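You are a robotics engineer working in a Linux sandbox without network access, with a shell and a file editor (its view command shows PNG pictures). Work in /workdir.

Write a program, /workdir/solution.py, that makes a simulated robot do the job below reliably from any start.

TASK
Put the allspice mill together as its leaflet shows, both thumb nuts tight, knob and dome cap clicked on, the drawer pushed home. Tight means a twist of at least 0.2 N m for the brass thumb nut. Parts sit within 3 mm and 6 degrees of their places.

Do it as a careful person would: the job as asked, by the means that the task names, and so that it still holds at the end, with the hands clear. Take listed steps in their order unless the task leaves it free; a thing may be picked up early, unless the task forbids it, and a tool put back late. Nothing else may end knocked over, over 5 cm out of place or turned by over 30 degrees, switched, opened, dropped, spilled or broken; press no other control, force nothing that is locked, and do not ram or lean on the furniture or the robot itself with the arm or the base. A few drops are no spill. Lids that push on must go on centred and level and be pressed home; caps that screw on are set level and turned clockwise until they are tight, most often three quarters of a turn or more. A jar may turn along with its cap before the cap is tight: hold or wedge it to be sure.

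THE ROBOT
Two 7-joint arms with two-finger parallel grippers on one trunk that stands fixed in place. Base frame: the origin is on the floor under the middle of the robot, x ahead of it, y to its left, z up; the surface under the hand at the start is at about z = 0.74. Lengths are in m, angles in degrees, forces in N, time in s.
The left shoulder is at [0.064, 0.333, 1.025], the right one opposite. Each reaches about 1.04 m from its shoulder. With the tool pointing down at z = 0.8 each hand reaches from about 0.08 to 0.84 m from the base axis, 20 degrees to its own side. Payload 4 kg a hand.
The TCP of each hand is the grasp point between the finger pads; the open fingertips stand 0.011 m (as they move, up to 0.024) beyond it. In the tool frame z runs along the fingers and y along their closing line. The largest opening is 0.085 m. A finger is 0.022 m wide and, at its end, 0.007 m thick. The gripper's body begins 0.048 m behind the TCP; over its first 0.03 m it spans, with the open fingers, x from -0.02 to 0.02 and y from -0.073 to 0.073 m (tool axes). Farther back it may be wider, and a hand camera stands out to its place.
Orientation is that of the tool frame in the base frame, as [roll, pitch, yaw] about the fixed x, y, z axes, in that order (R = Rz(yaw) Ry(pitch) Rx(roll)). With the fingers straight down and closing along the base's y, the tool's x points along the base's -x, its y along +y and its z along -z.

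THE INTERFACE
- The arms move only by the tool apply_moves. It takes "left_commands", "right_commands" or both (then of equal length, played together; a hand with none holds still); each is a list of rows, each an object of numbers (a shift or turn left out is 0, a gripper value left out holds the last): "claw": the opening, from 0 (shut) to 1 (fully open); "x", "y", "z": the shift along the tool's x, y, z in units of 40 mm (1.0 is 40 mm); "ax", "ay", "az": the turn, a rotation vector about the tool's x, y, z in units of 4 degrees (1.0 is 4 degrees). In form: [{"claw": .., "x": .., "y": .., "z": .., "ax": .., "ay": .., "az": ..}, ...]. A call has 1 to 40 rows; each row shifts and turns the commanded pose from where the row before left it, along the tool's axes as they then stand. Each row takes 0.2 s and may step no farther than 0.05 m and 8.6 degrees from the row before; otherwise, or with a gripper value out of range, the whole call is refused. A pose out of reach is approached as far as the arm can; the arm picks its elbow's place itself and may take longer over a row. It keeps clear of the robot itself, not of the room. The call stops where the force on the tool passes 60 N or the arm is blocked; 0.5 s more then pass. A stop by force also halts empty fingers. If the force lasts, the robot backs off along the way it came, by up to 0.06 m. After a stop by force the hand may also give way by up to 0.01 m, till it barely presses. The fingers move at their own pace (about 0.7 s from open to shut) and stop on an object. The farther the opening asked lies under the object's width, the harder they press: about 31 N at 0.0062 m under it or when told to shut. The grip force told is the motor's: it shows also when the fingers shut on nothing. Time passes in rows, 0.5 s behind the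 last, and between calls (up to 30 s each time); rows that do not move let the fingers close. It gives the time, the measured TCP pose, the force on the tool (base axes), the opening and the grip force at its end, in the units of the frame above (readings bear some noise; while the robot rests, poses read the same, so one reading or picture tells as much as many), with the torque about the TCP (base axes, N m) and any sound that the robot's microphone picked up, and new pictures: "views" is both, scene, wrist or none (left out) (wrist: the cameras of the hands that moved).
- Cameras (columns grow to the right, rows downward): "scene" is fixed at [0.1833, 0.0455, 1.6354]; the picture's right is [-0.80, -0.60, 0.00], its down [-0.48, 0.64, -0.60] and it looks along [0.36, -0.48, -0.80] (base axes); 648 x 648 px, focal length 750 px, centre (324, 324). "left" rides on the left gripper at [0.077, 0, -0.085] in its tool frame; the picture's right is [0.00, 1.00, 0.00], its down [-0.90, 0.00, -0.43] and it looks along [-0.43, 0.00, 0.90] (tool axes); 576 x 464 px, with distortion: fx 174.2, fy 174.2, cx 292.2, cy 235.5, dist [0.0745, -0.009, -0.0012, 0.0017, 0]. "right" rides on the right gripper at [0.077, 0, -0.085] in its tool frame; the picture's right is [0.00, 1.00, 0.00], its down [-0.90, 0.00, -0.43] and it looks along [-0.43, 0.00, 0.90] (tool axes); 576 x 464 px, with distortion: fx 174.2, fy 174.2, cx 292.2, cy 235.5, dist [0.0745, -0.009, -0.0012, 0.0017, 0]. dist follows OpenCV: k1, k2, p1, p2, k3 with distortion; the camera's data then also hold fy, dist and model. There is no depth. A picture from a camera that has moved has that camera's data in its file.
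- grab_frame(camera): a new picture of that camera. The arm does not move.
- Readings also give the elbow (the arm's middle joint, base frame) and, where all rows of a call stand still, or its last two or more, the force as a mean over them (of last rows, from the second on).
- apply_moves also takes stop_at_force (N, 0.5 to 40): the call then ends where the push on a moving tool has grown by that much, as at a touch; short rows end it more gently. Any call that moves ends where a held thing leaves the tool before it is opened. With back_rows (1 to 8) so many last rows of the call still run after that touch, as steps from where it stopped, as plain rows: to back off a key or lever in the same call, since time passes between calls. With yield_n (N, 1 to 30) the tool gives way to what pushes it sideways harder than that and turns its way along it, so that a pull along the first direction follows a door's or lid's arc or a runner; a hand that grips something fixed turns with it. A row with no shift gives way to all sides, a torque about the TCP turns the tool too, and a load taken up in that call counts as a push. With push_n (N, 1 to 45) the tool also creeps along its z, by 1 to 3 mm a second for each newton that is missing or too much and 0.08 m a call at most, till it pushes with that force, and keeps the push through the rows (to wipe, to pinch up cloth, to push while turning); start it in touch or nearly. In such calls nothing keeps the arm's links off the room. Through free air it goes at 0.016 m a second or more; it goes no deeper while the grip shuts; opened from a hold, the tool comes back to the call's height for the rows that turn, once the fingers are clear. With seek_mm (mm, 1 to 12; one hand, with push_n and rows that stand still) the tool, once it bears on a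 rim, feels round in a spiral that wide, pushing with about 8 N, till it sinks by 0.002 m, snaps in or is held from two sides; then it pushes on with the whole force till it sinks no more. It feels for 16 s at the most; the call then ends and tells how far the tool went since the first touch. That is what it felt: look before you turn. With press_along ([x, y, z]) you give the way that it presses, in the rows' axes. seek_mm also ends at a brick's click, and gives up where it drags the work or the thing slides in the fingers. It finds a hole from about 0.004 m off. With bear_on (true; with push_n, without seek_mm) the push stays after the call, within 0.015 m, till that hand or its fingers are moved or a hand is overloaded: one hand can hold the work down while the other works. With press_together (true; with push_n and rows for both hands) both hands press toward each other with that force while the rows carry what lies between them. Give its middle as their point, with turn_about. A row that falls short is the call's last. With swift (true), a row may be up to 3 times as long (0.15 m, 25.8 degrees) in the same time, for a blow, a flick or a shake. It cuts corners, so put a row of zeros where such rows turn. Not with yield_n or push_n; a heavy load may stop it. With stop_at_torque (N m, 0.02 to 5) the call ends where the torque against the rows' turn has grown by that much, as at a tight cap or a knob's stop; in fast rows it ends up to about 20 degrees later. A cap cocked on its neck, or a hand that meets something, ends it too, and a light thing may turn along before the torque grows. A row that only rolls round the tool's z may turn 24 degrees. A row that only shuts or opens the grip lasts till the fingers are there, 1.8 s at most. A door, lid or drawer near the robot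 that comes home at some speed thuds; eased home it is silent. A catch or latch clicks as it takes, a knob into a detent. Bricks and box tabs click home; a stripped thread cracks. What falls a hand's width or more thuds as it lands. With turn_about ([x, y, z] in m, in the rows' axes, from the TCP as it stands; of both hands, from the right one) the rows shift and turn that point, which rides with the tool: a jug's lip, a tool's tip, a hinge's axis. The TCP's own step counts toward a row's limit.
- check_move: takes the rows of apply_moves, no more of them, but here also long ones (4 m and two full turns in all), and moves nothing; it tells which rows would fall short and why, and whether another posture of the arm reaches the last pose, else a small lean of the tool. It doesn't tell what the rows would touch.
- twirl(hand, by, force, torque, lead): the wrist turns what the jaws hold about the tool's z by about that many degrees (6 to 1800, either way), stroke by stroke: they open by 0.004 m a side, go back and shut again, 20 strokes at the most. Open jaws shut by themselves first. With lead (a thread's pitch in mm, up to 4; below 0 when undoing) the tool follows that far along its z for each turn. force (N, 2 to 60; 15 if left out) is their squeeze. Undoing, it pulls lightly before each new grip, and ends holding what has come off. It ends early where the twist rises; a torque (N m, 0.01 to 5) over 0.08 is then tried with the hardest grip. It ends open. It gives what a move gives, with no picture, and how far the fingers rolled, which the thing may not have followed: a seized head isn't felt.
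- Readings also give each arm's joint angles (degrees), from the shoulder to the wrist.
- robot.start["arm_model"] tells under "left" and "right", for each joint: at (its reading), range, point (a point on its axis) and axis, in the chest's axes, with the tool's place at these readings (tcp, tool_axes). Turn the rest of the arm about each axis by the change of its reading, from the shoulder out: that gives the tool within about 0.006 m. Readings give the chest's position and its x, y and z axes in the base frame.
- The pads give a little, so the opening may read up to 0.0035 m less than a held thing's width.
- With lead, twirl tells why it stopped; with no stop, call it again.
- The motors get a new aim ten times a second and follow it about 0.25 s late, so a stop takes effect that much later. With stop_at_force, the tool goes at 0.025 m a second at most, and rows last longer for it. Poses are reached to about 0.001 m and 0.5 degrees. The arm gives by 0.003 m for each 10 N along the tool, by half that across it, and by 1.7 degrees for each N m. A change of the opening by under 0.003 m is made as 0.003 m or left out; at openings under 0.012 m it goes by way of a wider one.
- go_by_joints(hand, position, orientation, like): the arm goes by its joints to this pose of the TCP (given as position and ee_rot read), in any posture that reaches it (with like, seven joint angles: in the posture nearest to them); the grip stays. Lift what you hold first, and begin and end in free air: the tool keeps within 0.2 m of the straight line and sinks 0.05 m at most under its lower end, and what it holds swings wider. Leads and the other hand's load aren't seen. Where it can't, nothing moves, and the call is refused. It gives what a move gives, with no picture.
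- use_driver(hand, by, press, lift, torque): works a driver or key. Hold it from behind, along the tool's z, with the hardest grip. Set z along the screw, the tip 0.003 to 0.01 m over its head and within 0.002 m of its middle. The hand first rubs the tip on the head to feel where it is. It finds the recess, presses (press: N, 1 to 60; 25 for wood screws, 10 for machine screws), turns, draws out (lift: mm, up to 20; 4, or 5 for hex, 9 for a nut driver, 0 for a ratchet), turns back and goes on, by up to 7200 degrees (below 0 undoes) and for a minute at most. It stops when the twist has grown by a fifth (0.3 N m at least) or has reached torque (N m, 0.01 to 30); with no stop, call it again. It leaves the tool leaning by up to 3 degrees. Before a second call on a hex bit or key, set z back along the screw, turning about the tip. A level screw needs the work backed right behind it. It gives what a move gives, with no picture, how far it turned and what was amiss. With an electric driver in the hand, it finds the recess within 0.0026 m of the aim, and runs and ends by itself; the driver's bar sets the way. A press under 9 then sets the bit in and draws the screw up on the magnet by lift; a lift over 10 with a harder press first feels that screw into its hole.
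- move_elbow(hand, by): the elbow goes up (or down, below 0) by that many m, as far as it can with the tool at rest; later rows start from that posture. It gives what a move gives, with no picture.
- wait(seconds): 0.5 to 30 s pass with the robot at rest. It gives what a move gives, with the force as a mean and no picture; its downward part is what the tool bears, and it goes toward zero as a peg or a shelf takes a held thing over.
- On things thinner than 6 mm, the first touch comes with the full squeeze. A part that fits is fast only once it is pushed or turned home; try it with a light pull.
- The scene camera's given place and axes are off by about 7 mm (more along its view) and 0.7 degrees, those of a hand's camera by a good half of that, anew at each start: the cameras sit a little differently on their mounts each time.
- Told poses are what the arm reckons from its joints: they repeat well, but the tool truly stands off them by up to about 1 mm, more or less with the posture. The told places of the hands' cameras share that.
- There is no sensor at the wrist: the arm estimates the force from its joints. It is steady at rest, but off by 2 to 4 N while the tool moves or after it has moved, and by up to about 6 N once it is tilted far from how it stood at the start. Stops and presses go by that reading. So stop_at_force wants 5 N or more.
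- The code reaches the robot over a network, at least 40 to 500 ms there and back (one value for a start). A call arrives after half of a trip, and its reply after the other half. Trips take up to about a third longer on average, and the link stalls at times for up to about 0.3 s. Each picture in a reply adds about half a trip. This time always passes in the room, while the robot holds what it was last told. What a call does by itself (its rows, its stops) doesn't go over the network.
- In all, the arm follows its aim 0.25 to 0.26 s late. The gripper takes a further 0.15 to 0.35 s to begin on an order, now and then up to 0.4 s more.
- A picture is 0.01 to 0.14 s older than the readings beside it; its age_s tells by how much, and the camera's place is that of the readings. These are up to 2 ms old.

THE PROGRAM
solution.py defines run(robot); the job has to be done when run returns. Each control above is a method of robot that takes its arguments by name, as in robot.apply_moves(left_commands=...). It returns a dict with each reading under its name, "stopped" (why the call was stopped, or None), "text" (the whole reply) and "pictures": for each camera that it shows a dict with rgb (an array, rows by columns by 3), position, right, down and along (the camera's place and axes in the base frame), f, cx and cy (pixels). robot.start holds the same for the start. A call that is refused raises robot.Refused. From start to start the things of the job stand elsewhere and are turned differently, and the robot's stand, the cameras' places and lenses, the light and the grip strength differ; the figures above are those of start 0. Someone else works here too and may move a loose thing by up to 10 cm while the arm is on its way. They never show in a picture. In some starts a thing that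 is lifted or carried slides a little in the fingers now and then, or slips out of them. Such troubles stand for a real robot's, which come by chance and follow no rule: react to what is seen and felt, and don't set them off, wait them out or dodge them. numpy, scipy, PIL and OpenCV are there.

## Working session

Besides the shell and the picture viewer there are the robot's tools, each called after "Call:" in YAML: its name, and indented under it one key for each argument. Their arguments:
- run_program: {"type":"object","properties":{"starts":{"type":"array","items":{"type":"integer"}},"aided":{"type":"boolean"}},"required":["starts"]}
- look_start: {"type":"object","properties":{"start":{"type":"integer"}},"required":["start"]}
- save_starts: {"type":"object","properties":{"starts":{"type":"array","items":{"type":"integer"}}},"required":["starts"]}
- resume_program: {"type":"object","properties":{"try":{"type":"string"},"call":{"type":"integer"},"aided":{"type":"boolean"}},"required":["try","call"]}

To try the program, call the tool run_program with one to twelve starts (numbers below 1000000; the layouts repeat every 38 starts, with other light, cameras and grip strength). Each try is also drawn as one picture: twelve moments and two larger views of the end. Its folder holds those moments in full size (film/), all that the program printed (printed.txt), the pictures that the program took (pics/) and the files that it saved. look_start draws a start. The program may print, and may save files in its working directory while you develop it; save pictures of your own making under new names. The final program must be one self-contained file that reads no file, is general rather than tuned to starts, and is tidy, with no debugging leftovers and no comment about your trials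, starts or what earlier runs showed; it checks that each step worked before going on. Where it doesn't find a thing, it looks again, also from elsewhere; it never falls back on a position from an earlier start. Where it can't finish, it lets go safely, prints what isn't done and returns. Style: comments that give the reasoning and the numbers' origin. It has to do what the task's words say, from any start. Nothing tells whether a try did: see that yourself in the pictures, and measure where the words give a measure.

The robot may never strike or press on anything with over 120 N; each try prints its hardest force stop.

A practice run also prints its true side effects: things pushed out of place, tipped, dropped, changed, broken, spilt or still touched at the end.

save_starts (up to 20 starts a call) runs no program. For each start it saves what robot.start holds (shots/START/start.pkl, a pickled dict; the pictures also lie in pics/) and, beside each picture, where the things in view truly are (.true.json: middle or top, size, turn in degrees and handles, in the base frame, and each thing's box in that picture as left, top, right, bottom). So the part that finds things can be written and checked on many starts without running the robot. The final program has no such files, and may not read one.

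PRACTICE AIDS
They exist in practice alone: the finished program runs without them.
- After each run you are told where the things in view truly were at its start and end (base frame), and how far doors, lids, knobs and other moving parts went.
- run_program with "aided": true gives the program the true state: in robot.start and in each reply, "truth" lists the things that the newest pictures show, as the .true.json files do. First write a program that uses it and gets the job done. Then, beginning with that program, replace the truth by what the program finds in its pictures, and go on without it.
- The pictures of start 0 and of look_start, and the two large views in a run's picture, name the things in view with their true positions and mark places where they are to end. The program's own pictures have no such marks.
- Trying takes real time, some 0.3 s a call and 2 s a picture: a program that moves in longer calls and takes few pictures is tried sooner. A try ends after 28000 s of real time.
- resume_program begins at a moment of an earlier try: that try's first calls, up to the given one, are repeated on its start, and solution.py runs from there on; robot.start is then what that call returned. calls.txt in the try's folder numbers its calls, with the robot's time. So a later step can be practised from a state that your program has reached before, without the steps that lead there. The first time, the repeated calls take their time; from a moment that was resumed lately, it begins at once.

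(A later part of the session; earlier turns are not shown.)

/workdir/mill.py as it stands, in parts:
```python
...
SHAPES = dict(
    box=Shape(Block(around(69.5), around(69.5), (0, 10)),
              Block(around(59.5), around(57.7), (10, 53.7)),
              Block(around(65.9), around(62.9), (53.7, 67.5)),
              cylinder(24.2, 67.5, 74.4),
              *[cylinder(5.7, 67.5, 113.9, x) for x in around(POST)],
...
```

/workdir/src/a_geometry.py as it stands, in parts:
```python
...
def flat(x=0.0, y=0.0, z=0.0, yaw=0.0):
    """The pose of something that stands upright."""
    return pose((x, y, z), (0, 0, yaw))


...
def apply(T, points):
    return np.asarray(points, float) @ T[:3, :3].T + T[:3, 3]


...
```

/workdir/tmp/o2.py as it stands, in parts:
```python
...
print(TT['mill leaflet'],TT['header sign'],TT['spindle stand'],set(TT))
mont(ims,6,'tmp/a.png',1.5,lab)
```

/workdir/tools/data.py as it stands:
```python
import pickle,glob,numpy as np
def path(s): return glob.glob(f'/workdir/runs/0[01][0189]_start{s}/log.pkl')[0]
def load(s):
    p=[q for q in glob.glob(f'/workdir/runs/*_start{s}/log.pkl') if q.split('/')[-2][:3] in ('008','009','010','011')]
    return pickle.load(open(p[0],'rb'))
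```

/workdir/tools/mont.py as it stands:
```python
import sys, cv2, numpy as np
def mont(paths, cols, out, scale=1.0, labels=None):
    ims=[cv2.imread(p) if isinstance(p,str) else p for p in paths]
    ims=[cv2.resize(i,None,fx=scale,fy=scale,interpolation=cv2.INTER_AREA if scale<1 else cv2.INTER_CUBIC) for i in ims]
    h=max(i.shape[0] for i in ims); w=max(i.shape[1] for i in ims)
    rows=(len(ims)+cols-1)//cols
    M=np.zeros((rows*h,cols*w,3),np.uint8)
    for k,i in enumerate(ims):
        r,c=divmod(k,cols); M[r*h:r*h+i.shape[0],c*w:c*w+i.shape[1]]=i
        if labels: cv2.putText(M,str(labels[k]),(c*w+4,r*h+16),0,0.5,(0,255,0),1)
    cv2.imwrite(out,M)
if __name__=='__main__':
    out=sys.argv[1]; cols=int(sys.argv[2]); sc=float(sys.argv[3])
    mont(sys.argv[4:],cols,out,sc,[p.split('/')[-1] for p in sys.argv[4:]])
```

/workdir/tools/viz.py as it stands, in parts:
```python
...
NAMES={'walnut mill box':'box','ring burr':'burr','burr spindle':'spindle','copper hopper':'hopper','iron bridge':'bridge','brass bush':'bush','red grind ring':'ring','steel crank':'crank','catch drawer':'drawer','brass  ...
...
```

```bash
cd /workdir && cat src/j_handling.py; cat tmp/dbg.py; cat tmp/bp.py
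```

```text
# ---------------------------------------------------------------------------
# Handling parts
# ---------------------------------------------------------------------------

class Handling(Bench):
    def choose_grip(self, part, goals, cost_at_goal):
        """The tool's pose on the part that suits best, both where the part lies and at one of the goals."""
        grip, best = part.grip, (np.inf, None)
        points = np.vstack([self.obstacles(part), part.points[part.rims[:, 2] > grip.tip + 40]])
        yaws = range(0, 360, 15) if grip.closing is None else (grip.closing, grip.closing + 180)
        for tilt in grip.tilts:
            if (lean := abs(tilt) / 10) > best[0]:
                break
            known = {}
            for yaw in yaws:
                G = grip_pose(grip, yaw, tilt)
                cost = lean + self.hand.strain(part.T @ G, HOVER) + crowding(part.T @ G, grip.width + 2 * GAP, points)
                keys = [round(yaw_of(inv(goals[0]) @ goal) + yaw) % 360 for goal in goals]
                known.update({key: cost_at_goal(goal @ G) for key, goal in zip(keys, goals) if key not in known})
                cost += min(known[key] for key in keys)
                if cost < best[0]:
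                    best = cost, G
        return best[1]

    def take(self, part, goals, cost_at_goal):
        """Look at the part from just above, until it is where it was thought to be; then grip it."""
        hand, width = self.hand, part.grip.width
        for _ in range(5):
            if part.lost:
                self.search(part)
            G, thought = self.choose_grip(part, goals, cost_at_goal), part.T
            self.travel(moved(part.T @ G, HOVER * UP), width + 2 * GAP)
            part.lost = not self.spot(part, hand.view())
            if not part.lost and apart(thought, part.T) < 5 and abs(yaw_of(inv(thought) @ part.T)) < 10:
                break
        else:
            raise Trouble(f"the {part.name} couldn't be made out")
        goal = part.T @ G
        if self.lower(moved(goal, 15 * UP)):
            self.lower(goal)
        if norm((hand.T - goal)[:3, 3]) < 2.5:
            hand.grip(width - 10)  # 6 mm under the width gives the full squeeze
            if -4.5 < hand.width - width < 2:
                # The pads centre the part and square it up; along them it stays as it stood.
                off = inv(hand.T) @ goal
                keeps_turn = part.grip.closing is None or part.name == 'burr'
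                self.held = part
                self.hold = self.first_hold = pose(off[:3, 3] * (1, 0, 1), turn_of(off) * (0, 1, keeps_turn)) @ inv(G)
                return
        self.let_go(width)
        raise Trouble(f"the {part.name} wasn't gripped")

    def lower(self, goal, force=6, way=-UP):
        """Line up with the goal, then go to it gently along `way`. Tells whether nothing was met.

        The estimated force drifts, so a stop only counts if the hand gets no farther on a second try."""
        hand = self.hand
        for attempt in range(4):
            left = (goal - hand.T)[:3, 3] @ way
            start = moved(goal, -max(left - 1, 0) * way) if attempt == 0 else hand.T
            poses = between(hand.T, start, 4) + between(start, moved(start, ((goal - start)[:3, 3] @ way) * way), 4)
            arrived = hand.follow(poses, stop_at_force=force)
            self.check_hold()
            if arrived:
                return True
            if hand.stopped == 'out of reach':
                raise Trouble("the arm doesn't reach")
            if not 1.5 < (goal - hand.T)[:3, 3] @ way < left - 1.5:
                break
        return False

    def sink(self, seat, rims, slack, seek=3, way=-UP):
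        """Bring the held part to within `slack` of the seat, feeling for the hole wherever it bears on a rim."""
        hand, goal = self.hand, seat @ inv(self.hold)

        def left():
            return (goal - hand.T)[:3, 3] @ way

        hand.go(moved(goal, -min(rims[0] + 12, left()) * way))
        # Halts just before each rim show how far the arm has strayed, which the next leg takes out.
        for before_seat in (*np.add(rims, 3), -1.5):
            if before_seat < left() - 1 and not self.lower(moved(goal, -before_seat * way), way=way):
                break
        for _ in range(3):
            if (before := left()) <= slack:
                break
            hand.stay(3, push_n=9, seek_mm=seek, press_along=(way @ hand.T[:3, :3]).tolist())
            self.check_hold()
            if left() > before - 1:
                break
        return left() <= slack

    def rise(self, by, **options):
        hand = self.hand
        return hand.follow(hand.swing(hand.T, hand.yaw, moved(hand.T, by * UP), hand.yaw), **options)

    def let_go(self, width, rise=HOVER):
        self.held = None
        self.hand.grip(width + 2 * GAP)
        self.rise(rise, look=True)

    def fit_hold(self, views):
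        """The held part's pose as it was gripped, its best pose if it slid, and how much better that one matches.

        Between flat pads it can only slide along them and turn about the line of the squeeze."""
        part, pads = self.held, flat(z=fingertip(self.held.grip.width) - 5)
        fingers = [(Shape(*gripper_blocks(part.grip.width)), flat())]

        def outlines(T):
            return [Outline(view.in_tool_frame(), part.shape, T, fingers, held=True) for view in views]

        kept, match = fit(outlines(self.first_hold), self.first_hold, (0.5, 0.2, 0.15, 0.2, 0.5, 0), frame=pads)
        lower = moved(self.first_hold, -4 * self.hand.T[2, :3])  # it slides down rather than up
        slid = fit(outlines(lower), lower, (1, 0.2, 5, 0.2, 5, 0), (3, 0, 7, 0, 12, 0), pads)[0]
        slid, other = fit(outlines(slid), slid, (1, 0.2, 3, 0.2, 3, 0), frame=pads)
        return kept, slid, other - match

    def measure_hold(self, view):
        """See how the part sits in the hand. What lies behind it can mimic a slide, so a slide has to show twice."""
        hand = self.hand
        kept, slid, gain = self.fit_hold([view])
        if gain > 0.05:
            here = hand.T
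            self.travel(moved(here, (-30, 0, 25)))
            kept, slid, gain = self.fit_hold([view, hand.view()])
            self.travel(here, look=False)
        self.hold = slid if gain > 0.07 else kept

    def put_back(self):
        """Set the held part down where it was taken from."""
        part = self.held
        turns = (0,) if LOOKS[part.name].period or part.name in ('burr', 'spindle') else range(0, 360, 30)
        home = min((part.home @ flat(yaw=yaw) for yaw in turns), key=lambda T: self.hand.strain(T @ inv(self.hold)))
        self.travel(moved(home @ inv(self.hold), HOVER * UP))
        self.measure_hold(self.hand.view())
        self.sink(home, (7,), 3)
        part.T = home
        self.let_go(part.grip.width)


# ---- debugging aids, not part of the final program
import pickle, traceback, time as _time
np.set_printoptions(precision=2, suppress=True, linewidth=200)
_N={'walnut mill box':'box','ring burr':'burr','burr spindle':'spindle','copper hopper':'hopper','iron bridge':'bridge','brass bush':'bush','red grind ring':'ring','steel crank':'crank','catch drawer':'drawer','brass thumb nut':'nut','black dome cap':'cap','walnut crank knob':'knob'}
_LOG=open('log.txt','w'); _SHOTS=[]; _J=[None]
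def P(*a):
    h=_J[0].hand
    print(f"{h.reply['clock']:.0f}", *a, file=_LOG, flush=True)
def V6(T): return np.r_[T[:3,3],turn_of(T)]
class Spy:
    def __init__(s,r): s.r=r; s.start=r.start; s.Refused=r.Refused; s.n=0
    def __getattr__(s,k):
        f=getattr(s.r,k)
        def g(**kw):
            rep=f(**kw); s.n+=1
            o={a:b for a,b in kw.items() if 'commands' not in a and a!='press_along'}
            rows=kw.get('right_commands') or []
            t=rep.get('text','')
            extra=' | '.join(l for l in t.split('\n') if not l.startswith(('left_','right_','clock','chest','truth')) and l.strip() and 'pics/' not in l and 'joints allow' not in l)[:400].replace('the force on the tool changed by as much as was asked; the commanded pose now lies on the rows\' line, as far along as the tool got','FORCE').replace(' (right hand)','')
            print(f"    #{s.n} {rep.get('clock')} {k} n={len(rows)} {'claw=%.0f'%(rows[0]['claw']*85) if rows and 'claw' in rows[0] else ''} {o} ->", np.array(rep.get('right_position',[0]))*1000, rep.get('right_ee_rot'), 'F',rep.get('right_mean force',rep.get('right_ft_force')),'T',rep.get('right_wrist_torque'),'w',rep.get('right_width'),rep.get('right_grasp_force'),'J',np.round(rep.get('right_joint angles',[0])).astype(int),extra, file=_LOG, flush=True)
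            if k=='twirl': print(rep['clock'],'twirl',rep.get('fingers rolled'),rep.get('strokes'),rep.get('stopped'),rep['right_position'][2],file=_LOG)
            if 'heard' in t: print(rep['clock'],[l for l in t.split('\n') if 'heard' in l],file=_LOG)
            return rep
        return g
def shot(tag,view,items):
    uvs=[]
    for shape,T,hid,held in items:
        o=Outline(view,shape,T,hid,held)
        if len(o.points): uvs.append(o.draw(T)[0])
    if not uvs: return
    size=300; a=uvs[0]; lo=a.min(0)-14; hi=a.max(0)+14; c=(lo+hi)/2; S=size/(hi-lo).max()
    M=np.array([[S,0,size/2-c[0]*S],[0,S,size/2-c[1]*S]])
    im=cv2.warpAffine(view.rgb[...,::-1].copy(),M,(size,size),flags=cv2.INTER_CUBIC); im=(255*(im/255.)**0.7).astype(np.uint8)
    for uv,col in zip(uvs,((0,255,0),(255,0,255),(255,255,0))):
        for p in uv@M[:,:2].T+M[:,2]:
            if abs(p).max()<5000: cv2.circle(im,(int(round(p[0]*4)),int(round(p[1]*4))),3,col,-1,cv2.LINE_AA,2)
    cv2.putText(im,tag,(3,14),0,0.45,(255,255,255),1,cv2.LINE_AA)
    cv2.imwrite(f'z{len(_SHOTS):03d}_{tag.split()[0]}_{tag.split()[1]}.jpg',im,[1,92]); _SHOTS.append(tag)
def keep(tag,j,view,**more):
    d=dict(tag=tag,clock=j.hand.reply['clock'],view={k:(cv2.imencode('.png',v)[1] if k=='rgb' else v) for k,v in view.__dict__.items() if k not in('field','free')},parts=[(p.name,p.T,p in j.placed,p is j.held) for p in j.parts],hold=j.hold,truth=j.hand.reply.get('truth'),**more)
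    pickle.dump(d,open('views.pkl','ab'))
def wrapm(cls,name):
    def deco(f):
        orig=getattr(cls,name); setattr(cls,name,lambda s,*a,**k:f(orig,s,*a,**k))
    return deco
def true_of(j,part):
    c=[t for t in j.hand.reply.get('truth') or [] if _N.get(t['name'])==part.name]
    if not c: return ''
    t=min(c,key=lambda t:norm(np.array(t['centre'][:2])*1000-part.T[:2,3]))
    return f"truth {np.array(t['centre'])*1000} foot {t['foot_top_z'][0]*1000:.0f} yaw {t['yaw']} tilt {t['tilt']}"
def true_hold(j):
    part=j.held; c=[t for t in j.hand.reply.get('truth') or [] if _N.get(t['name'])==part.name]
    if not c: return ''
    T=j.hand.T@j.first_hold; mid=apply(T,(35.5*(part.name=='crank'),0,dict(spindle=58.8,crank=9.4,drawer=20).get(part.name,part.shape.height/2)))
    t=min(c,key=lambda t:norm(np.array(t['centre'])*1000-mid)); d=(np.array(t['centre'])*1000-mid)@j.hand.T[:3,:3]
    return f"TRUE {d.round(1)} tilt {t['tilt']} (thought {lean_of(T):.0f})"+(' SLID' if norm(d)>2.2 or abs(t['tilt']-lean_of(T))>2 else '')
@wrapm(Bench,'survey')
def _(o,j):
    o(j); P('mount',V6(inv(TOLD_MOUNT)@j.hand.mount),'table %.1f'%j.table,'bias',np.median(j.hand.biases,axis=0),'cpu %.0f'%_time.process_time())
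    P(len(j.parts),' '.join(f'{p.name} {p.T[0,3]:.0f},{p.T[1,3]:.0f},{yaw_of(p.T):.0f};' for p in j.parts))
    if j.sweeps==1: dump(j,'bench.pkl')
def dump(j,fn): pickle.dump(dict(parts=[(p.name,p.T) for p in j.parts],clutter=j.clutter,table=j.table,mount=j.hand.mount,start={k:v for k,v in j.hand.robot.start.items() if k!='pictures'}),open(fn,'wb'))
def state(j):
    d={k:v for k,v in j.__dict__.items() if k!='hand'}; ps=lambda p:p and (p.name,p.T,p.home,p.lost)
    d.update(box=ps(j.box),placed=[ps(p) for p in j.placed],loose=[ps(p) for p in j.loose],held=None,n=j.hand.robot.n,mount=j.hand.mount,biases=j.hand.biases[-9:])
    pickle.dump(d,open(f'state{j.hand.robot.n}.pkl','wb')); P('STATE at call',j.hand.robot.n,'placed',len(j.placed))
@wrapm(Job,'attempt')
def _(o,j,*a):
    if j.box: state(j)
    return o(j,*a)
@wrapm(Bench,'spot')
def _(o,j,part,view):
    keep('spot',j,view,name=part.name); T=part.T; r=o(j,part,view)
    m=recognise([view],part.name,part.T,1)[0]
    P('spot',part.name,r,'merit %.2f'%m,'moved',(part.T-T)[:2,3],'%.1f'%yaw_of(inv(T)@part.T),'tool yaw %.0f tilt %.0f'%(j.hand.yaw,j.hand.tilt),'' if r else true_of(j,part))
    shot(f'spot {part.name} {m:.2f}',view,[(part.shape,part.T,(),False)]); return r
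@wrapm(Handling,'fit_hold')
def _(o,j,views):
    view=views[-1]; keep('hold',j,view,name=j.held.name,first=j.first_hold); k,s,g=o(j,views); pads=flat(z=fingertip(j.hand.width)-5)
    f=lambda H:V6(inv(pads)@H@inv(j.first_hold)@pads)[[0,2,4]].round(1)
    P('hold',j.held.name,len(views),'kept',f(k),'slid',f(s),'gain %.2f'%g,'w %.1f'%j.hand.width,'yaw %.0f tilt %.0f'%(j.hand.yaw,j.hand.tilt),true_hold(j))
    hid=[(Shape(*gripper_blocks(j.held.grip.width)),view.tool)]
    shot(f'hold {j.held.name} {g:.2f}',view,[(j.held.shape,view.tool@H,hid,True) for H in ((k,s) if g>0.03 else (k,))]); return k,s,g
@wrapm(Job,'measure_box')
def _(o,j,view):
    B=j.box.T; m=o(j,view); P('box q %.2f'%m,(j.box.T-B)[:2,3],'%.2f'%yaw_of(inv(B)@j.box.T)); return m
@wrapm(Job,'measure_part')
def _(o,j,part,view):
    keep('check',j,view,name=part.name); m=o(j,part,view); P('part',part.name,'q %.2f'%m,V6(inv(j.box.T)@part.T).round(1),true_of(j,part))
    shot(f'part {part.name} {m:.2f}',view,[(part.shape,part.T,j.in_the_way(view,part),False)]); return m
@wrapm(Handling,'sink')
def _(o,j,seat,*a):
    n=j.hand.robot.n; r=o(j,seat,*a); P('sink',j.held.name,r,'calls',j.hand.robot.n-n,'off (box frame)',((j.hand.T@j.hold-seat)[:3,3]@j.box.T[:3,:3]).round(1)); return r
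@wrapm(Job,'box_way')
def _(o,j,hd):
    t=_time.process_time(); w,c=o(j,hd); P('box way',hd,w and ((w[-1]-j.box.T)[:2,3],yaw_of(inv(j.box.T)@w[-1])),[p.name for p in c],'cpu %.1f'%(_time.process_time()-t)); return w,c
_ti=Trouble.__init__
def _t(s,m): P('TROUBLE',m); _ti(s,m)
Trouble.__init__=_t
def run(robot):
    j=_J[0]=Job(Spy(robot))
    try: j.run()
    except Exception: traceback.print_exc(file=_LOG); print(traceback.format_exc()[-300:])
    P('end cpu %.0f'%_time.process_time()); _LOG.close()

def resumed(robot,folder,n):
    """A Job in the state that an earlier try had at call n."""
    b=pickle.load(open(f'/workdir/runs/{folder}/bench.pkl','rb')); spy=Spy(robot); spy.start={**b['start'],**robot.start}; spy.n=n
    j=_J[0]=Job(spy); d=pickle.load(open(f'/workdir/runs/{folder}/state{n}.pkl','rb'))
    def mk(t): p=Part(t[0],t[1]); p.home,p.lost=t[2:]; return p
    j.hand.mount,j.hand.biases=d.pop('mount'),d.pop('biases'); d.pop('mill_rims'); j.__dict__.update(d)
    j.box=mk(j.box); j.placed=[mk(t) for t in j.placed]; j.loose=[mk(t) for t in j.loose]; pickle.dump(b,open('bench.pkl','wb'))
    return j
import sys; sys.path.insert(0,'/workdir/tools')
from viz import *
import time,glob
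lay=pickle.load(open('tmp/layouts.pkl','rb'))
def synth(s):
    pts=[]
    for t in lay[s]:
        if t['name'] in NAMES or t['centre'][1]>0.1: continue
        sx,sy,sz=np.array(t['size'])*1000; T=flat(t['centre'][0]*1000,t['centre'][1]*1000,t['foot_top_z'][0]*1000,t['yaw'])
        g=grid((sx/2,7),(sy/2,7))
        if 'leaflet' in t['name']: z=np.minimum((g[:,1]+sy/2)*1.9,sz)
        else: z=sz+0*g[:,0]
        pts.append(apply(T,np.c_[g,z]))
    return np.vstack(pts)
real={int(f.split('start')[1].split('/')[0])%38:f for f in sorted(glob.glob('runs/01[78]*/bench.pkl')) if not f.startswith('runs/017')}
for s in range(38):
    class R: start=pickle.load(open(f'shots/{s}/start.pkl','rb'))
    j=Job(R); ps=[]
    for t in lay[s]:
        if t['name'] in NAMES:
            n,T=tpose(t)
            if sum(p.name==n for p in ps)<1+(n=='nut') and all(apart(p.T,T)>10 for p in ps): ps.append(Part(n,T))
    j.box=[p for p in ps if p.name=='box'][0]; j.loose=[p for p in ps if p is not j.box]
    j.clutter=pickle.load(open(real[s],'rb'))['clutter'] if s in real else synth(s)
    t=time.time(); msg=''
    if not j.workable(j.box.T):
        handle=0
        if j.hand.spare(tool_pose(apply(j.box.T,(0,0,90+HOVER)),0))<0: handle=min(around(POST),key=lambda x:norm(apply(j.box.T,(x,0,0))-j.hand.shoulder))
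        w,c=j.box_way(handle); msg=f"MOVE {handle} {w and ((w[-1]-j.box.T)[:2,3].round(),round(yaw_of(inv(j.box.T)@w[-1])))} {[p.name for p in c]} {time.time()-t:.1f}s"
        if w: j.box.T=w[-1]
    j.placed=[Part(st.name,j.seats(st)[0]) for st in STEPS[:-1]]; d=[p for p in j.loose if p.name=='drawer'][0]; j.loose=[d]
    st=STEPS[-1]; pts=j.obstacles(d); G=j.choose_grip(d,j.seats(st),lambda T:j.seat_cost(st,T,pts)); T=j.seats(st)[0]@G
    print(s,f'{j.box.T[0,3]:.0f},{j.box.T[1,3]:.0f},{yaw_of(j.box.T):.0f}','drawer grip',np.round(tool_angles(G)),'pick %.1f place %.1f'%(j.hand.strain(d.T@G,HOVER)+crowding(d.T@G,74,pts),j.seat_cost(st,T,pts)),'twist %.0f'%(j.hand.yaw_at(T)-j.hand.middle_yaw(T)),msg)
```

```bash
cd /workdir && cat src/k_job.py
```

```text
# ---------------------------------------------------------------------------
# The job
# ---------------------------------------------------------------------------

# The leaflet's steps. place: of the part's foot in the box's frame; period: the turn after which it fits again;
# rims: how far before its place it has to pass a rim, a pin or a stud; slack: how near it must get by a gentle push;
# on: the part that shows where it has to go; way: in which it goes in; sight: how far before the first rim the hand
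# stops to look, so that the camera sees past the held part.
Step = collections.namedtuple('Step', 'name place period rims slack on way sight', defaults=(1.5, None, (0, 0, -1), 25))
STEPS = (
    Step('burr', (0, 0, 68), 180, (7,)),
    Step('spindle', (0, 0, 57), 90, (31, 11)),
    Step('hopper', (0, 0, 68), 15, (107, 7), 3),
    Step('bridge', (0, 0, 114), 180, (61, 19), 2),
    Step('nut', (POST, 0, 128), 15, (5,), 3),
    Step('nut', (-POST, 0, 128), 15, (5,), 3),
    Step('bush', (0, 0, 114), 15, (61, 8), 2, 'bridge'),
    Step('ring', (0, 0, 134), 15, (41,), 2, 'bush'),
    Step('crank', (0, 0, 149.7), 360, (25,), 2, 'ring'),
    Step('knob', (PIN, 0, 154.5), 15, (14,), 5, 'crank'),  # before the cap, which pressing the knob would lever off
    Step('cap', (0, 0, 164), 15, (11,), 5, 'crank'),
    Step('drawer', (0, -56, 12.7), 360, (67, 56), 5, None, (0, 1, 0), 3),  # as far as the fingers can take it
)
THREAD = 6  # a nut drops onto its stud this far above the bridge, and has to be turned the rest of the way
TIGHT = 0.35  # N m: the 0.2 asked for, and a margin for the arm's rough sense of torque
DRAWER_HOME = flat(0, -31, 12)
DRAWER_KNOB = flat(0, -52.3, 22)  # its tip, in the drawer's frame


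def box_room(poses, points):
    """How near the box's square base comes to the points in any of these poses."""
    return min(np.abs(apply(inv(T), points)[:, :2]).max(axis=1).min(initial=np.inf) for T in poses) - 70


def dragged(B, handle, shift):
    """The box's poses as it is dragged by a point on its x axis. It trails, its friction acting 66 mm from its middle."""
    way, steps = [B], int(norm(shift) / 10) + 1
    for _ in range(steps):
        turn = np.degrees(shift / steps @ way[-1][:2, 1] * handle / (handle ** 2 + 66 ** 2))
        way.append(moved(way[-1] @ flat(handle, yaw=turn) @ flat(-handle), (*shift / steps, 0)))
    return way


class Job(Handling):
    def __init__(self, robot):
        super().__init__(Hand(robot))
        self.mill_rims = np.vstack([Part('box', flat()).points] + [Part(s.name, flat(*s.place)).points for s in STEPS[:-1]])

    def seats(self, step):
        return [self.box.T @ flat(*step.place, yaw) for yaw in range(0, 360, step.period)]

    def seat_cost(self, step, tool, points, B=None):
        """The cost of setting a part into its place with the tool at this pose."""
        B, width = self.box.T if B is None else B, GRIPS[step.name].width + GAP
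        start = moved(tool, -(step.rims[0] + step.sight) * B[:3, :3] @ step.way)
        if step.name == 'drawer':
            return sum(self.hand.strain(T, 40) + crowding(T, width, points) for T in (start, tool))
        return max(self.hand.strain(start), self.hand.strain(tool)) + crowding(tool, width, points)

    # --- The box's place

    def workable(self, B, margin=0):
        """Whether the upright hand reaches all over a box that stands at B, with room in front for the drawer."""
        tops = [(0, 0, 245), (POST, 0, 215), (-POST, 0, 215), (PIN, 0, 215)]  # the tool's highest working places
        if min(self.hand.spare(tool_pose(place, 0)) for place in apply(B, tops)) < margin:
            return False
        x, y, _ = apply(inv(B), self.clutter).T
        if np.any((np.abs(x) < 42 + margin) & (-185 - margin < y) & (y < -70)):
            return False
        step, points = STEPS[-1], np.vstack([self.clutter, apply(B, self.mill_rims)])
        tools = (B @ flat(*step.place) @ grip_pose(GRIPS['drawer'], yaw, tilt) for tilt in (0, -20, -30) for yaw in (90, 270))
        return any(self.seat_cost(step, tool, points, B) < 2 - margin / 10 for tool in tools)

    def box_way(self, handle):
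        """The easiest drag that brings the box to a workable place, and the loose parts that are in its way."""
        B, room = self.box.T, 15 if handle else 5  # dragged by a post, it turns by a less sure amount
        light = [p for p in self.loose if p.T[2, 3] < self.table + 2]
        fixed, best = self.obstacles(self.box, *light), (np.inf, [], [])
        fixed = fixed[norm(fixed[:, :2] - B[:2, 3]) < 400]
        for shift in sorted(grid((250, 10), (250, 10)), key=norm):
            if norm(shift) > best[0]:
                break
            way = dragged(B, handle, shift)
            if box_room(way, fixed) > min(room, box_room([B], fixed) - 3) and self.workable(way[-1], 10):
                crowd = [p for p in light if box_room(way, p.points) < room or box_room(way[-1:], p.points) < room + 7]
                best = min(best, (norm(shift) + 40 * len(crowd), way, crowd), key=lambda b: b[0])
        return best[1:]

    def set_aside(self, part, way):
        """Move a loose part to the nearest open place off the box's way, among the other parts."""
        points, room = self.obstacles(part), part.shape.radius + 40
        laid_out = cv2.convexHull(np.float32([p.T[:2, 3] for p in self.parts]))
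        for shift in sorted(grid((400, 20), (400, 20)), key=norm):
            T = moved(part.T, (*shift, 0))
            if (cv2.pointPolygonTest(laid_out, T[:2, 3].tolist(), True) > -50
                    and self.hand.spare(tool_pose(T[:3, 3] + 100 * UP, 0)) > 25
                    and min(box_room(way, T[None, :3, 3]), norm(points[:, :2] - T[:2, 3]).min()) > room):
                self.take(part, [T], self.hand.strain)
                part.home = T
                return self.put_back()

    def shift_box(self):
        """Drag the box to where it can be worked on: by its collar, or by a post if the collar is out of reach."""
        hand, box = self.hand, self.box
        for _ in range(3):
            if self.workable(box.T):
                return
            handle, box.grip = 0, GRIPS['box']
            if hand.spare(tool_pose(apply(box.T, (0, 0, 90 + HOVER)), 0)) < 0:
                handle = min(around(POST), key=lambda x: norm(apply(box.T, (x, 0, 0)) - hand.shoulder))
                box.grip = Grip(11.5, 90, at=(handle, 0))
            way, crowd = self.box_way(handle)
            if not way:
                return
            for part in crowd:
                self.set_aside(part, way)
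            shift = apply(way[-1], (handle, 0, 0)) - apply(way[0], (handle, 0, 0))
            self.take(box, [moved(way[0], shift)], lambda tool: hand.strain(tool, HOVER) + crowding(tool, 60, self.clutter))
            self.held, gripped = None, hand.T
            if apart(box.T, way[0]) < 5:
                hand.go(moved(gripped, shift), 5, stop_at_force=30)  # it slides at about 11 N
                box.T = dragged(box.T, handle, (hand.T - gripped)[:2, 3])[-1]
            self.let_go(box.grip.width)
            views = self.look_round(apply(box.T, (0, 0, 185)), 10)
            box.T, match = fit_upright(best_outlines(views, box.shape, box.T), box.T, 25, 20 if handle else 4)
            if match < LOOKS['box'].least:
                raise Trouble("the box isn't where it was dragged to")

    # --- Looking at the mill

    def in_the_way(self, view, *without):
        """The shapes that may hide something on the mill."""
        shapes = [(p.shape, p.T) for p in (self.box, *self.placed) if p not in without]
        return shapes + ([(self.held.shape, view.tool @ self.hold)] if self.held else [])

    def outline(self, view, part):
        return [Outline(view, part.shape, part.T, self.in_the_way(view, part))]

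    def measure_box(self, view):
        """Measure the box anew from the posture in which the arm is about to work, so that the arm's errors cancel."""
        B, match = fit_upright(self.outline(view, self.box), self.box.T, 5, 2)
        if match > 0.45:
            self.shift_mill(B)
        return match

    def measure_part(self, part, view):
        """Measure a part on the mill: all have some play, and the crank sags by 5 degrees until the cap holds it."""
        if part.name == 'crank':
            T, match = fit(self.outline(view, part), part.T, (1, 1, 0.3, 0, 3, 4), (2, 2, 0, 0, 6, 6))
        else:
            T, match = fit_upright(self.outline(view, part), part.T, 2)
        if match > 0.3:
            part.T = T
        return match

    def seat_offset(self, step, view):
        """How far the pin or hole that a part has to meet stands off its place."""
        if step.on is None:
            return np.zeros(3)
        part, rim = next(p for p in self.placed if p.name == step.on), np.add(step.place, (0, 0, step.rims[0]))
        if step.name != 'knob':  # the held knob hides most of the crank, which was measured just before
            self.measure_part(part, view)
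        beneath = next(s.place for s in STEPS if s.name == step.on)
        return (apply(part.T, rim - beneath) - apply(self.box.T, rim)) * (1, 1, step.name == 'knob')

    # --- Setting a part in

    def aim(self, step):
        """Bring the held part before its place, and measure both there. Gives the place."""
        hand, points = self.hand, self.obstacles(self.held)
        for _ in range(3):
            tools = [T @ inv(self.hold) for T in self.seats(step)]
            index = np.argmin([self.seat_cost(step, T, points) + abs(hand.yaw_at(T) - hand.yaw) / 900 for T in tools])
            self.travel(moved(tools[index], -(step.rims[0] + step.sight) * self.box.T[:3, :3] @ step.way))
            view = hand.view()
            self.measure_hold(view)
            if self.measure_box(view) < 0.25 and step.name != 'drawer':
                raise Trouble("the box isn't where it was")
            seat = moved(self.seats(step)[index], self.seat_offset(step, view))
            change = inv(tools[index]) @ seat @ inv(self.hold)
            if norm(change[:3, 3]) < 12 and norm(turn_of(change)) < 5:
                break
        return seat

    def set_in(self, step):
        hand, part = self.hand, self.held
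        for seek in (3, 4, 5):
            seat, way, hand.heard = self.aim(step), self.box.T[:3, :3] @ step.way, ''
            if self.sink(seat, step.rims, step.slack, seek, way) or self.turn_in(step, seat):
                if step.name not in ('knob', 'cap') or self.snap():
                    return seat
            hand.go(moved(hand.T, -((hand.T @ self.hold - seat)[:3, 3] @ way + step.rims[0] + 3) * way), 10)
        raise Trouble(f"the {part.name} doesn't go into its place")

    def turn_in(self, step, seat):
        """Turn a keyed part to and fro under a light push, so that it drops into its slots or onto its square."""
        hand, sweep = self.hand, dict(burr=12, crank=48).get(step.name)
        if not sweep or (hand.T @ self.hold - seat)[2, 3] > 16:
            return False
        for turn in (*[sweep / 4] * 4, *[-sweep / 4] * 8):
            axis = flat(*(hand.T @ self.hold)[:3, 3])
            poses = [axis @ flat(yaw=turn * k / 4) @ inv(axis) @ hand.T for k in (1, 2, 3, 4)]
            hand.follow(poses, push_n=5, press_along=(-hand.T[2, :3]).tolist())
            self.check_hold()
            if (hand.T @ self.hold - seat)[2, 3] < 4:
                break
        height = (hand.T @ self.hold - seat)[2, 3]
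        hand.follow(between(hand.T, moved(seat @ inv(self.hold), (height + (height > 4)) * UP), turn_step=3))
        return height < 4 and self.sink(seat, (0,), step.slack)

    def snap(self):
        """Push the knob or the cap over its pin until it clicks."""
        hand = self.hand
        for force in (15, 22, 30):
            if 'snap' not in hand.heard:
                hand.go(moved(hand.T, -12 * UP), 1.5, stop_at_force=force)
                self.check_hold()
        return 'snap' in hand.heard

    def place(self, step):
        hand = self.hand
        near = sorted((p for p in self.loose if p.name == step.name), key=lambda p: apart(p.T, self.seats(step)[0]))
        if not near:
            raise Trouble(f"the {step.name} wasn't found")
        part, points = near[0], self.obstacles(near[0])
        self.take(part, self.seats(step), lambda tool: self.seat_cost(step, tool, points))
        part.T = self.set_in(step)
        self.loose.remove(part)
        self.placed.append(part)
        if step.name == 'bridge':  # the crank's weight will lean the spindle to +x, so use up the play the other way
            hand.go(moved(part.T @ inv(self.hold), -1.2 * self.box.T[:3, 0]))
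        if step.name in ('knob', 'cap'):  # pressing has shoved the crank and the spindle aside: draw them back
            off = (self.seats(step)[0] - hand.T @ self.hold)[:3, 3]
            hand.go(moved(hand.T, (*off[:2], 3 if step.name == 'knob' else 1)), 1.5, stop_at_force=15)
        self.let_go(part.grip.width, 50 if step.name == 'drawer' else max(step.rims[0], 40))
        view = hand.view()
        self.measure_box(view)
        self.measure_part(part, view)

    def screw_down(self, step):
        """Turn a nut until the twist rises, and until a fresh grip turns it no farther."""
        hand, nut = self.hand, self.placed[-1]
        points, lowest = self.obstacles(nut), self.seats(step)[0][2, 3] - THREAD + nut.grip.tip + fingertip(nut.grip.width)
        tool = min((T @ grip_pose(nut.grip, 0, 0) for T in self.seats(step)),
                   key=lambda T: self.seat_cost(step, T, points) + abs(hand.yaw_at(T) - hand.yaw) / 900)
        self.travel(moved(tool, 40 * UP), nut.grip.width + 1.5 * GAP)
        self.measure_box(hand.view())
        place = self.seats(step)[0][:2, 3]
        self.lower(tool_pose((*place, tool[2, 3]), hand.yaw))
        stops = 0
        for _ in range(8):  # a call makes about two of the six turns
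            hand.go(tool_pose((*place, max(hand.T[2, 3], lowest)), hand.yaw), 10)
            hand.note(hand.robot.twirl(hand='right', by=1800, force=20, torque=TIGHT, lead=1))
            stops = stops + 1 if 'twist' in str(hand.stopped) else 0
            if stops == 2:
                break
        nut.T = moved(self.seats(step)[0], -THREAD * UP)
        self.let_go(nut.grip.width, 40)
        if stops < 2:
            raise Trouble("a thumb nut doesn't get tight")

    def push_home(self):
        """Push the drawer's knob with the side of the shut fingertips, until the drawer goes no farther."""
        hand, drawer, inward = self.hand, self.placed[-1], self.box.T[:3, 1]
        points, knob = self.obstacles(drawer), self.box.T @ DRAWER_HOME @ DRAWER_KNOB
        # The fingertips' corners are rounded by 3 mm; the one that leads meets the knob just under its middle.
        tools = [knob @ tool_pose((0, -3, -3), yaw, tilt) @ pose((-side * 8, 0, 3 - fingertip(0)))
                 for tilt in GRIPS['drawer'].tilts for yaw, side in ((90, -1), (270, 1))]
        tool = min(tools, key=lambda T: abs(tool_angles(T)[1]) / 20 + abs(hand.yaw_at(T) - hand.yaw) / 180
                   + sum(hand.strain(P, 45) + crowding(P, 0, points) for P in (T, moved(T, -40 * inward))))
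        behind = moved(tool, -40 * inward)
        self.travel(moved(behind, 45 * UP), 0, look=False)
        free = self.lower(behind) and self.lower(moved(tool, 6 * inward), 8, inward)
        short = (tool - hand.T)[:3, 3] @ inward
        hand.go(moved(hand.T, -25 * inward))
        self.rise(60)
        if free or abs(short) > 2.5:
            raise Trouble("the drawer isn't home")
        drawer.T = self.box.T @ DRAWER_HOME

    def attempt(self, action, *arguments):
        """Try something a few times, each time with an empty hand, and from the third on after a new survey."""
        for tried in range(5):
            try:
                if self.held:
                    self.put_back()
                if tried >= 2 and action != self.survey:
                    self.survey()
                return action(*arguments)
            except Trouble:
                if tried == 4:
                    raise

    def run(self):
        left = read_pose(self.hand.robot.start, 'left')
        self.hand.robot.apply_moves(left_commands=rows_through(left, between(left, tool_pose((350, 300, 1120), 0))))
        self.attempt(self.survey)
        self.attempt(self.shift_box)
        self.work()

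    def work(self):
        for step in STEPS[len(self.placed):]:
            self.attempt(self.place, step)
            if step.name == 'nut':
                self.attempt(self.screw_down, step)
        self.attempt(self.push_home)
```

```bash
cd /workdir && export OMP_NUM_THREADS=1 OPENBLAS_NUM_THREADS=1 && cat tools/viz.py && cat > tmp/cl.py <<'E'
import sys; sys.path.insert(0,'/workdir/tools')
from viz import *
import glob
lay=pickle.load(open('tmp/layouts.pkl','rb'))
ims=[]
for n in map(int,sys.argv[1:]):
    f=sorted(glob.glob(f'runs/*_start{n}/bench.pkl'))[-1]; b=pickle.load(open(f,'rb'))
    im=np.full((600,600,3),255,np.uint8)
    px=lambda p:np.int32(np.c_[(100-p[:,1])*0.55,(1100-p[:,0])*0.55])
    for p,(u,v) in zip(b['clutter'],px(b['clutter'])):
        h=(p[2]-740)/240; cv2.circle(im,(u,v),1,(int(255*(1-h)),0,int(255*h)),-1)
    for name,T in b['parts']:
        hull=cv2.convexHull(px(apply(T,SHAPES[name].points))); cv2.polylines(im,[hull],True,(0,160,0),1)
        if name=='box':
            cv2.polylines(im,[px(apply(T,[(-42,-70,0),(-42,-185,0),(42,-185,0),(42,-70,0)]))],True,(0,160,255),1)
    for t in lay[n%38]:
        if t['name'] in NAMES: continue
        sx,sy,sz=np.array(t['size'])*1000; T=flat(t['centre'][0]*1000,t['centre'][1]*1000,0,t['yaw'])
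        cv2.polylines(im,[px(apply(T,[(-sx/2,-sy/2,0),(sx/2,-sy/2,0),(sx/2,sy/2,0),(-sx/2,sy/2,0)]))],True,(150,150,150),1)
    cv2.putText(im,f'{n} ({n%38})',(5,20),0,0.6,(0,0,0),1); ims.append(im)
while len(ims)%3: ims.append(ims[0]*0)
cv2.imwrite('tmp/a.png',np.vstack([np.hstack(ims[i:i+3]) for i in range(0,len(ims),3)]))
E
python3 tmp/cl.py 42 44 47 48 49 51
```

```text
import sys; sys.path.insert(0,'/workdir'); sys.path.insert(0,'/workdir/tools')
import mill
from mill import *
import pickle
from mont import mont
from data import load
np.set_printoptions(precision=2,suppress=True,linewidth=170)
NAMES={'walnut mill box':'box','ring burr':'burr','burr spindle':'spindle','copper hopper':'hopper','iron bridge':'bridge','brass bush':'bush','red grind ring':'ring','steel crank':'crank','catch drawer':'drawer','brass thumb nut':'nut','black dome cap':'cap','walnut crank knob':'knob'}
def tpose(t):
    n=NAMES[t['name']]; c=np.array(t['centre'])*1000
    T=flat(c[0],c[1],t['foot_top_z'][0]*1000,t['yaw'])
    if n=='crank': T=T@flat(-35.5)
    return n,T
def truths(r): return [tpose(t) for t in r.get('truth') or [] if t['name'] in NAMES]
def calmount(c): return TOLD_MOUNT@pose(np.array(c[:3])*1000,np.degrees(c[3:6]))
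def mkview(r,mount=TOLD_MOUNT): return View(r['pictures']['right'],r['right_width']*1000,mount)
def crop(view,uvs,size=300,gamma=0.7,pad=6,cols=((0,255,0),(255,0,255),(255,255,0),(0,0,255)),both=False):
    a=np.vstack(uvs[:1]); lo=a.min(0)-pad; hi=a.max(0)+pad; c=(lo+hi)/2; S=size/(hi-lo).max()
    M=np.array([[S,0,size/2-c[0]*S],[0,S,size/2-c[1]*S]])
    im=cv2.warpAffine(view.rgb[...,::-1].copy(),M,(size,size),flags=cv2.INTER_CUBIC)
    im=(255*(im/255.)**gamma).astype(np.uint8); raw=im.copy()
    for uv,col in zip(uvs,cols):
        for p in uv@M[:,:2].T+M[:,2]:
            if abs(p).max()<5000: cv2.circle(im,(int(round(p[0]*4)),int(round(p[1]*4))),3,col,-1,cv2.LINE_AA,2)
    return np.hstack([raw,im]) if both else im
def kept(path):
    f=open(path+'/views.pkl','rb'); out=[]
    while True:
        try: d=pickle.load(f)
        except EOFError: return out
        v=View.__new__(View); v.__dict__.update(d['view']); v.rgb=cv2.imdecode(v.rgb,1); d['view']=v; out.append(d)
```

View /workdir/tmp/a.png

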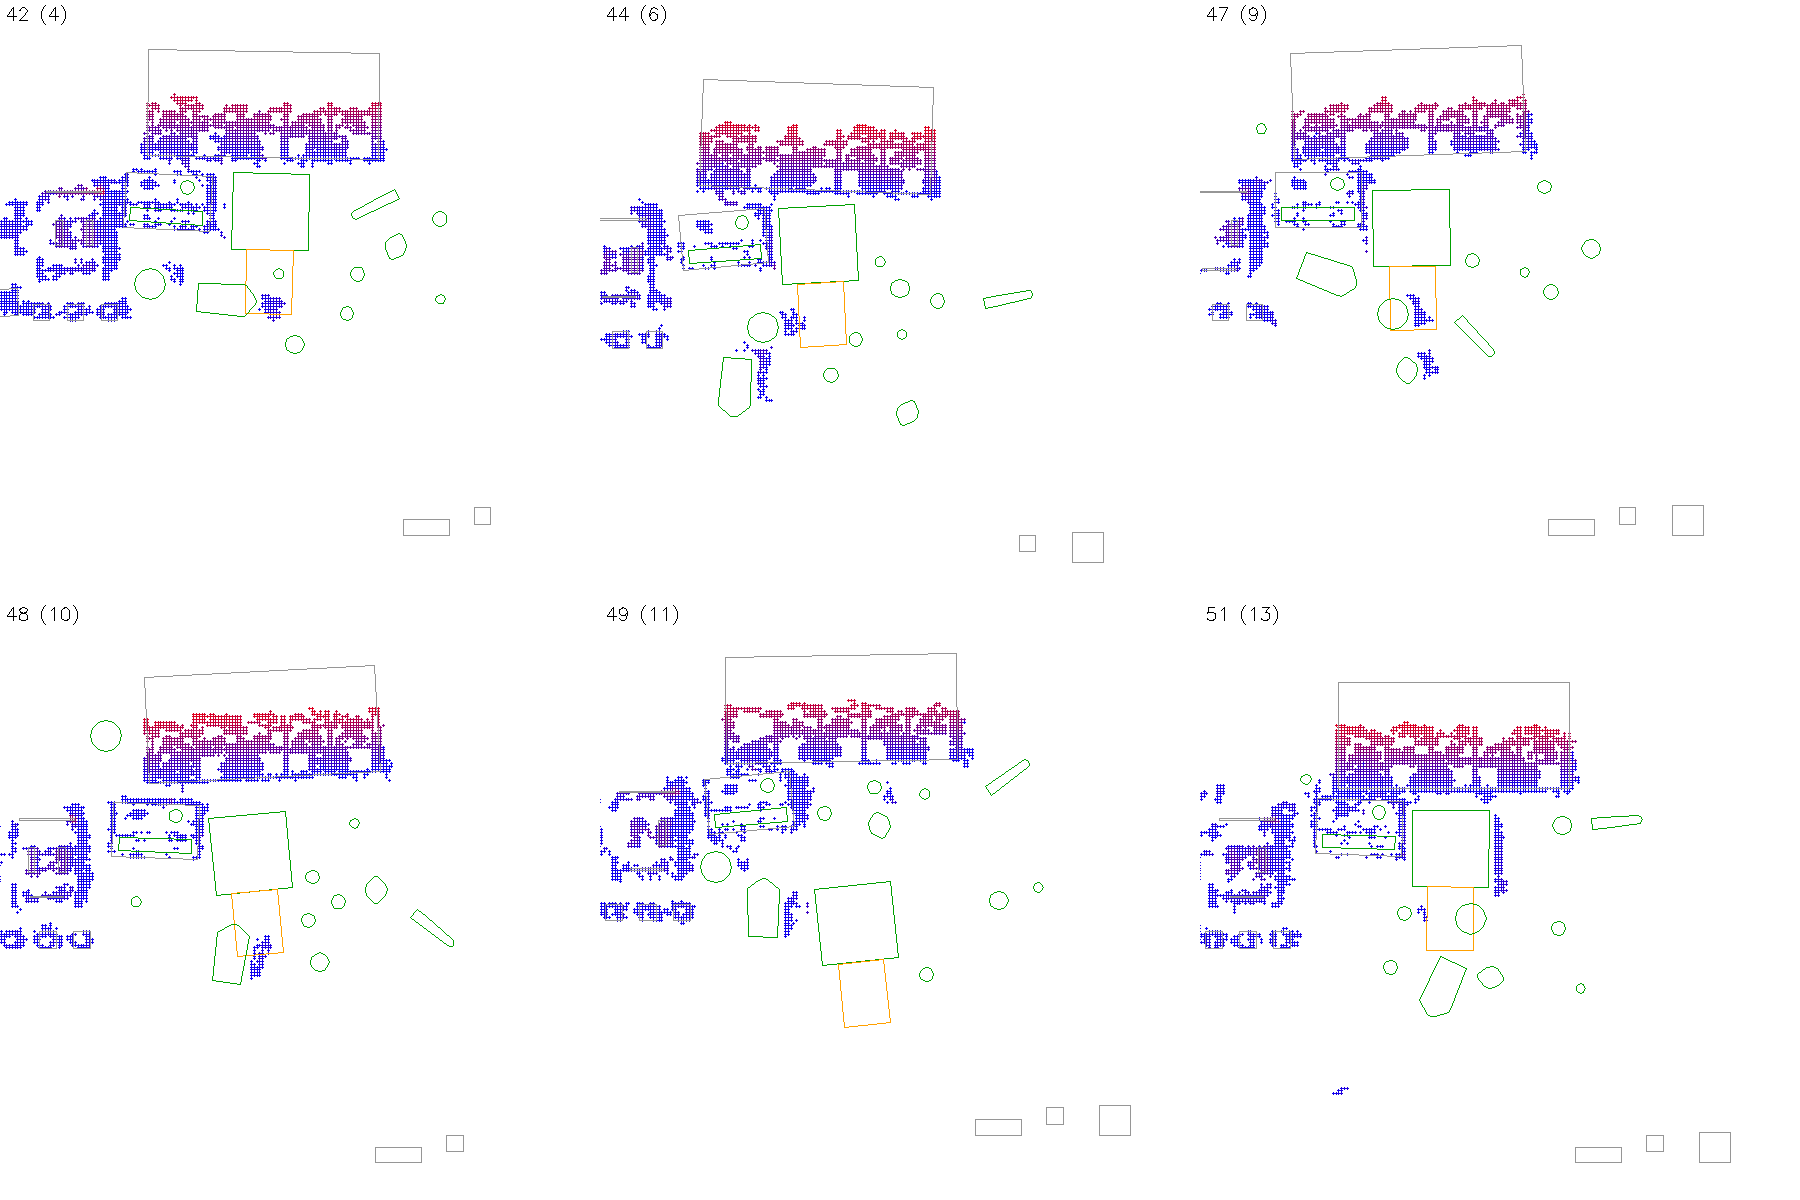

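```bash
cd /workdir && ls runs/018_start42 runs/018_start42/pics | head -60; cat runs/018_start42/pics/003_right.json; du -sh runs
```

```text
runs/018_start42:
bench.pkl
calls.txt
film
film.png
log.txt
pics
printed.txt
solution.py
views.pkl

runs/018_start42/pics:
000_left.json
000_left.png
000_right.json
000_right.png
000_scene.json
000_scene.png
002_right.json
002_right.png
004_right.json
004_right.png
005_right.json
005_right.png
006_right.json
006_right.png
008_right.json
008_right.png
009_right.json
009_right.png
010_right.json
010_right.png
012_right.json
012_right.png
013_right.json
013_right.png
015_right.json
015_right.png
016_right.json
016_right.png
017_right.json
017_right.png
019_right.json
019_right.png
020_right.json
020_right.png
021_right.json
021_right.png
023_right.json
023_right.png
024_right.json
024_right.png
026_right.json
026_right.png
027_right.json
027_right.png
1.6G	runscat: runs/018_start42/pics/003_right.json: No such file or directory
```

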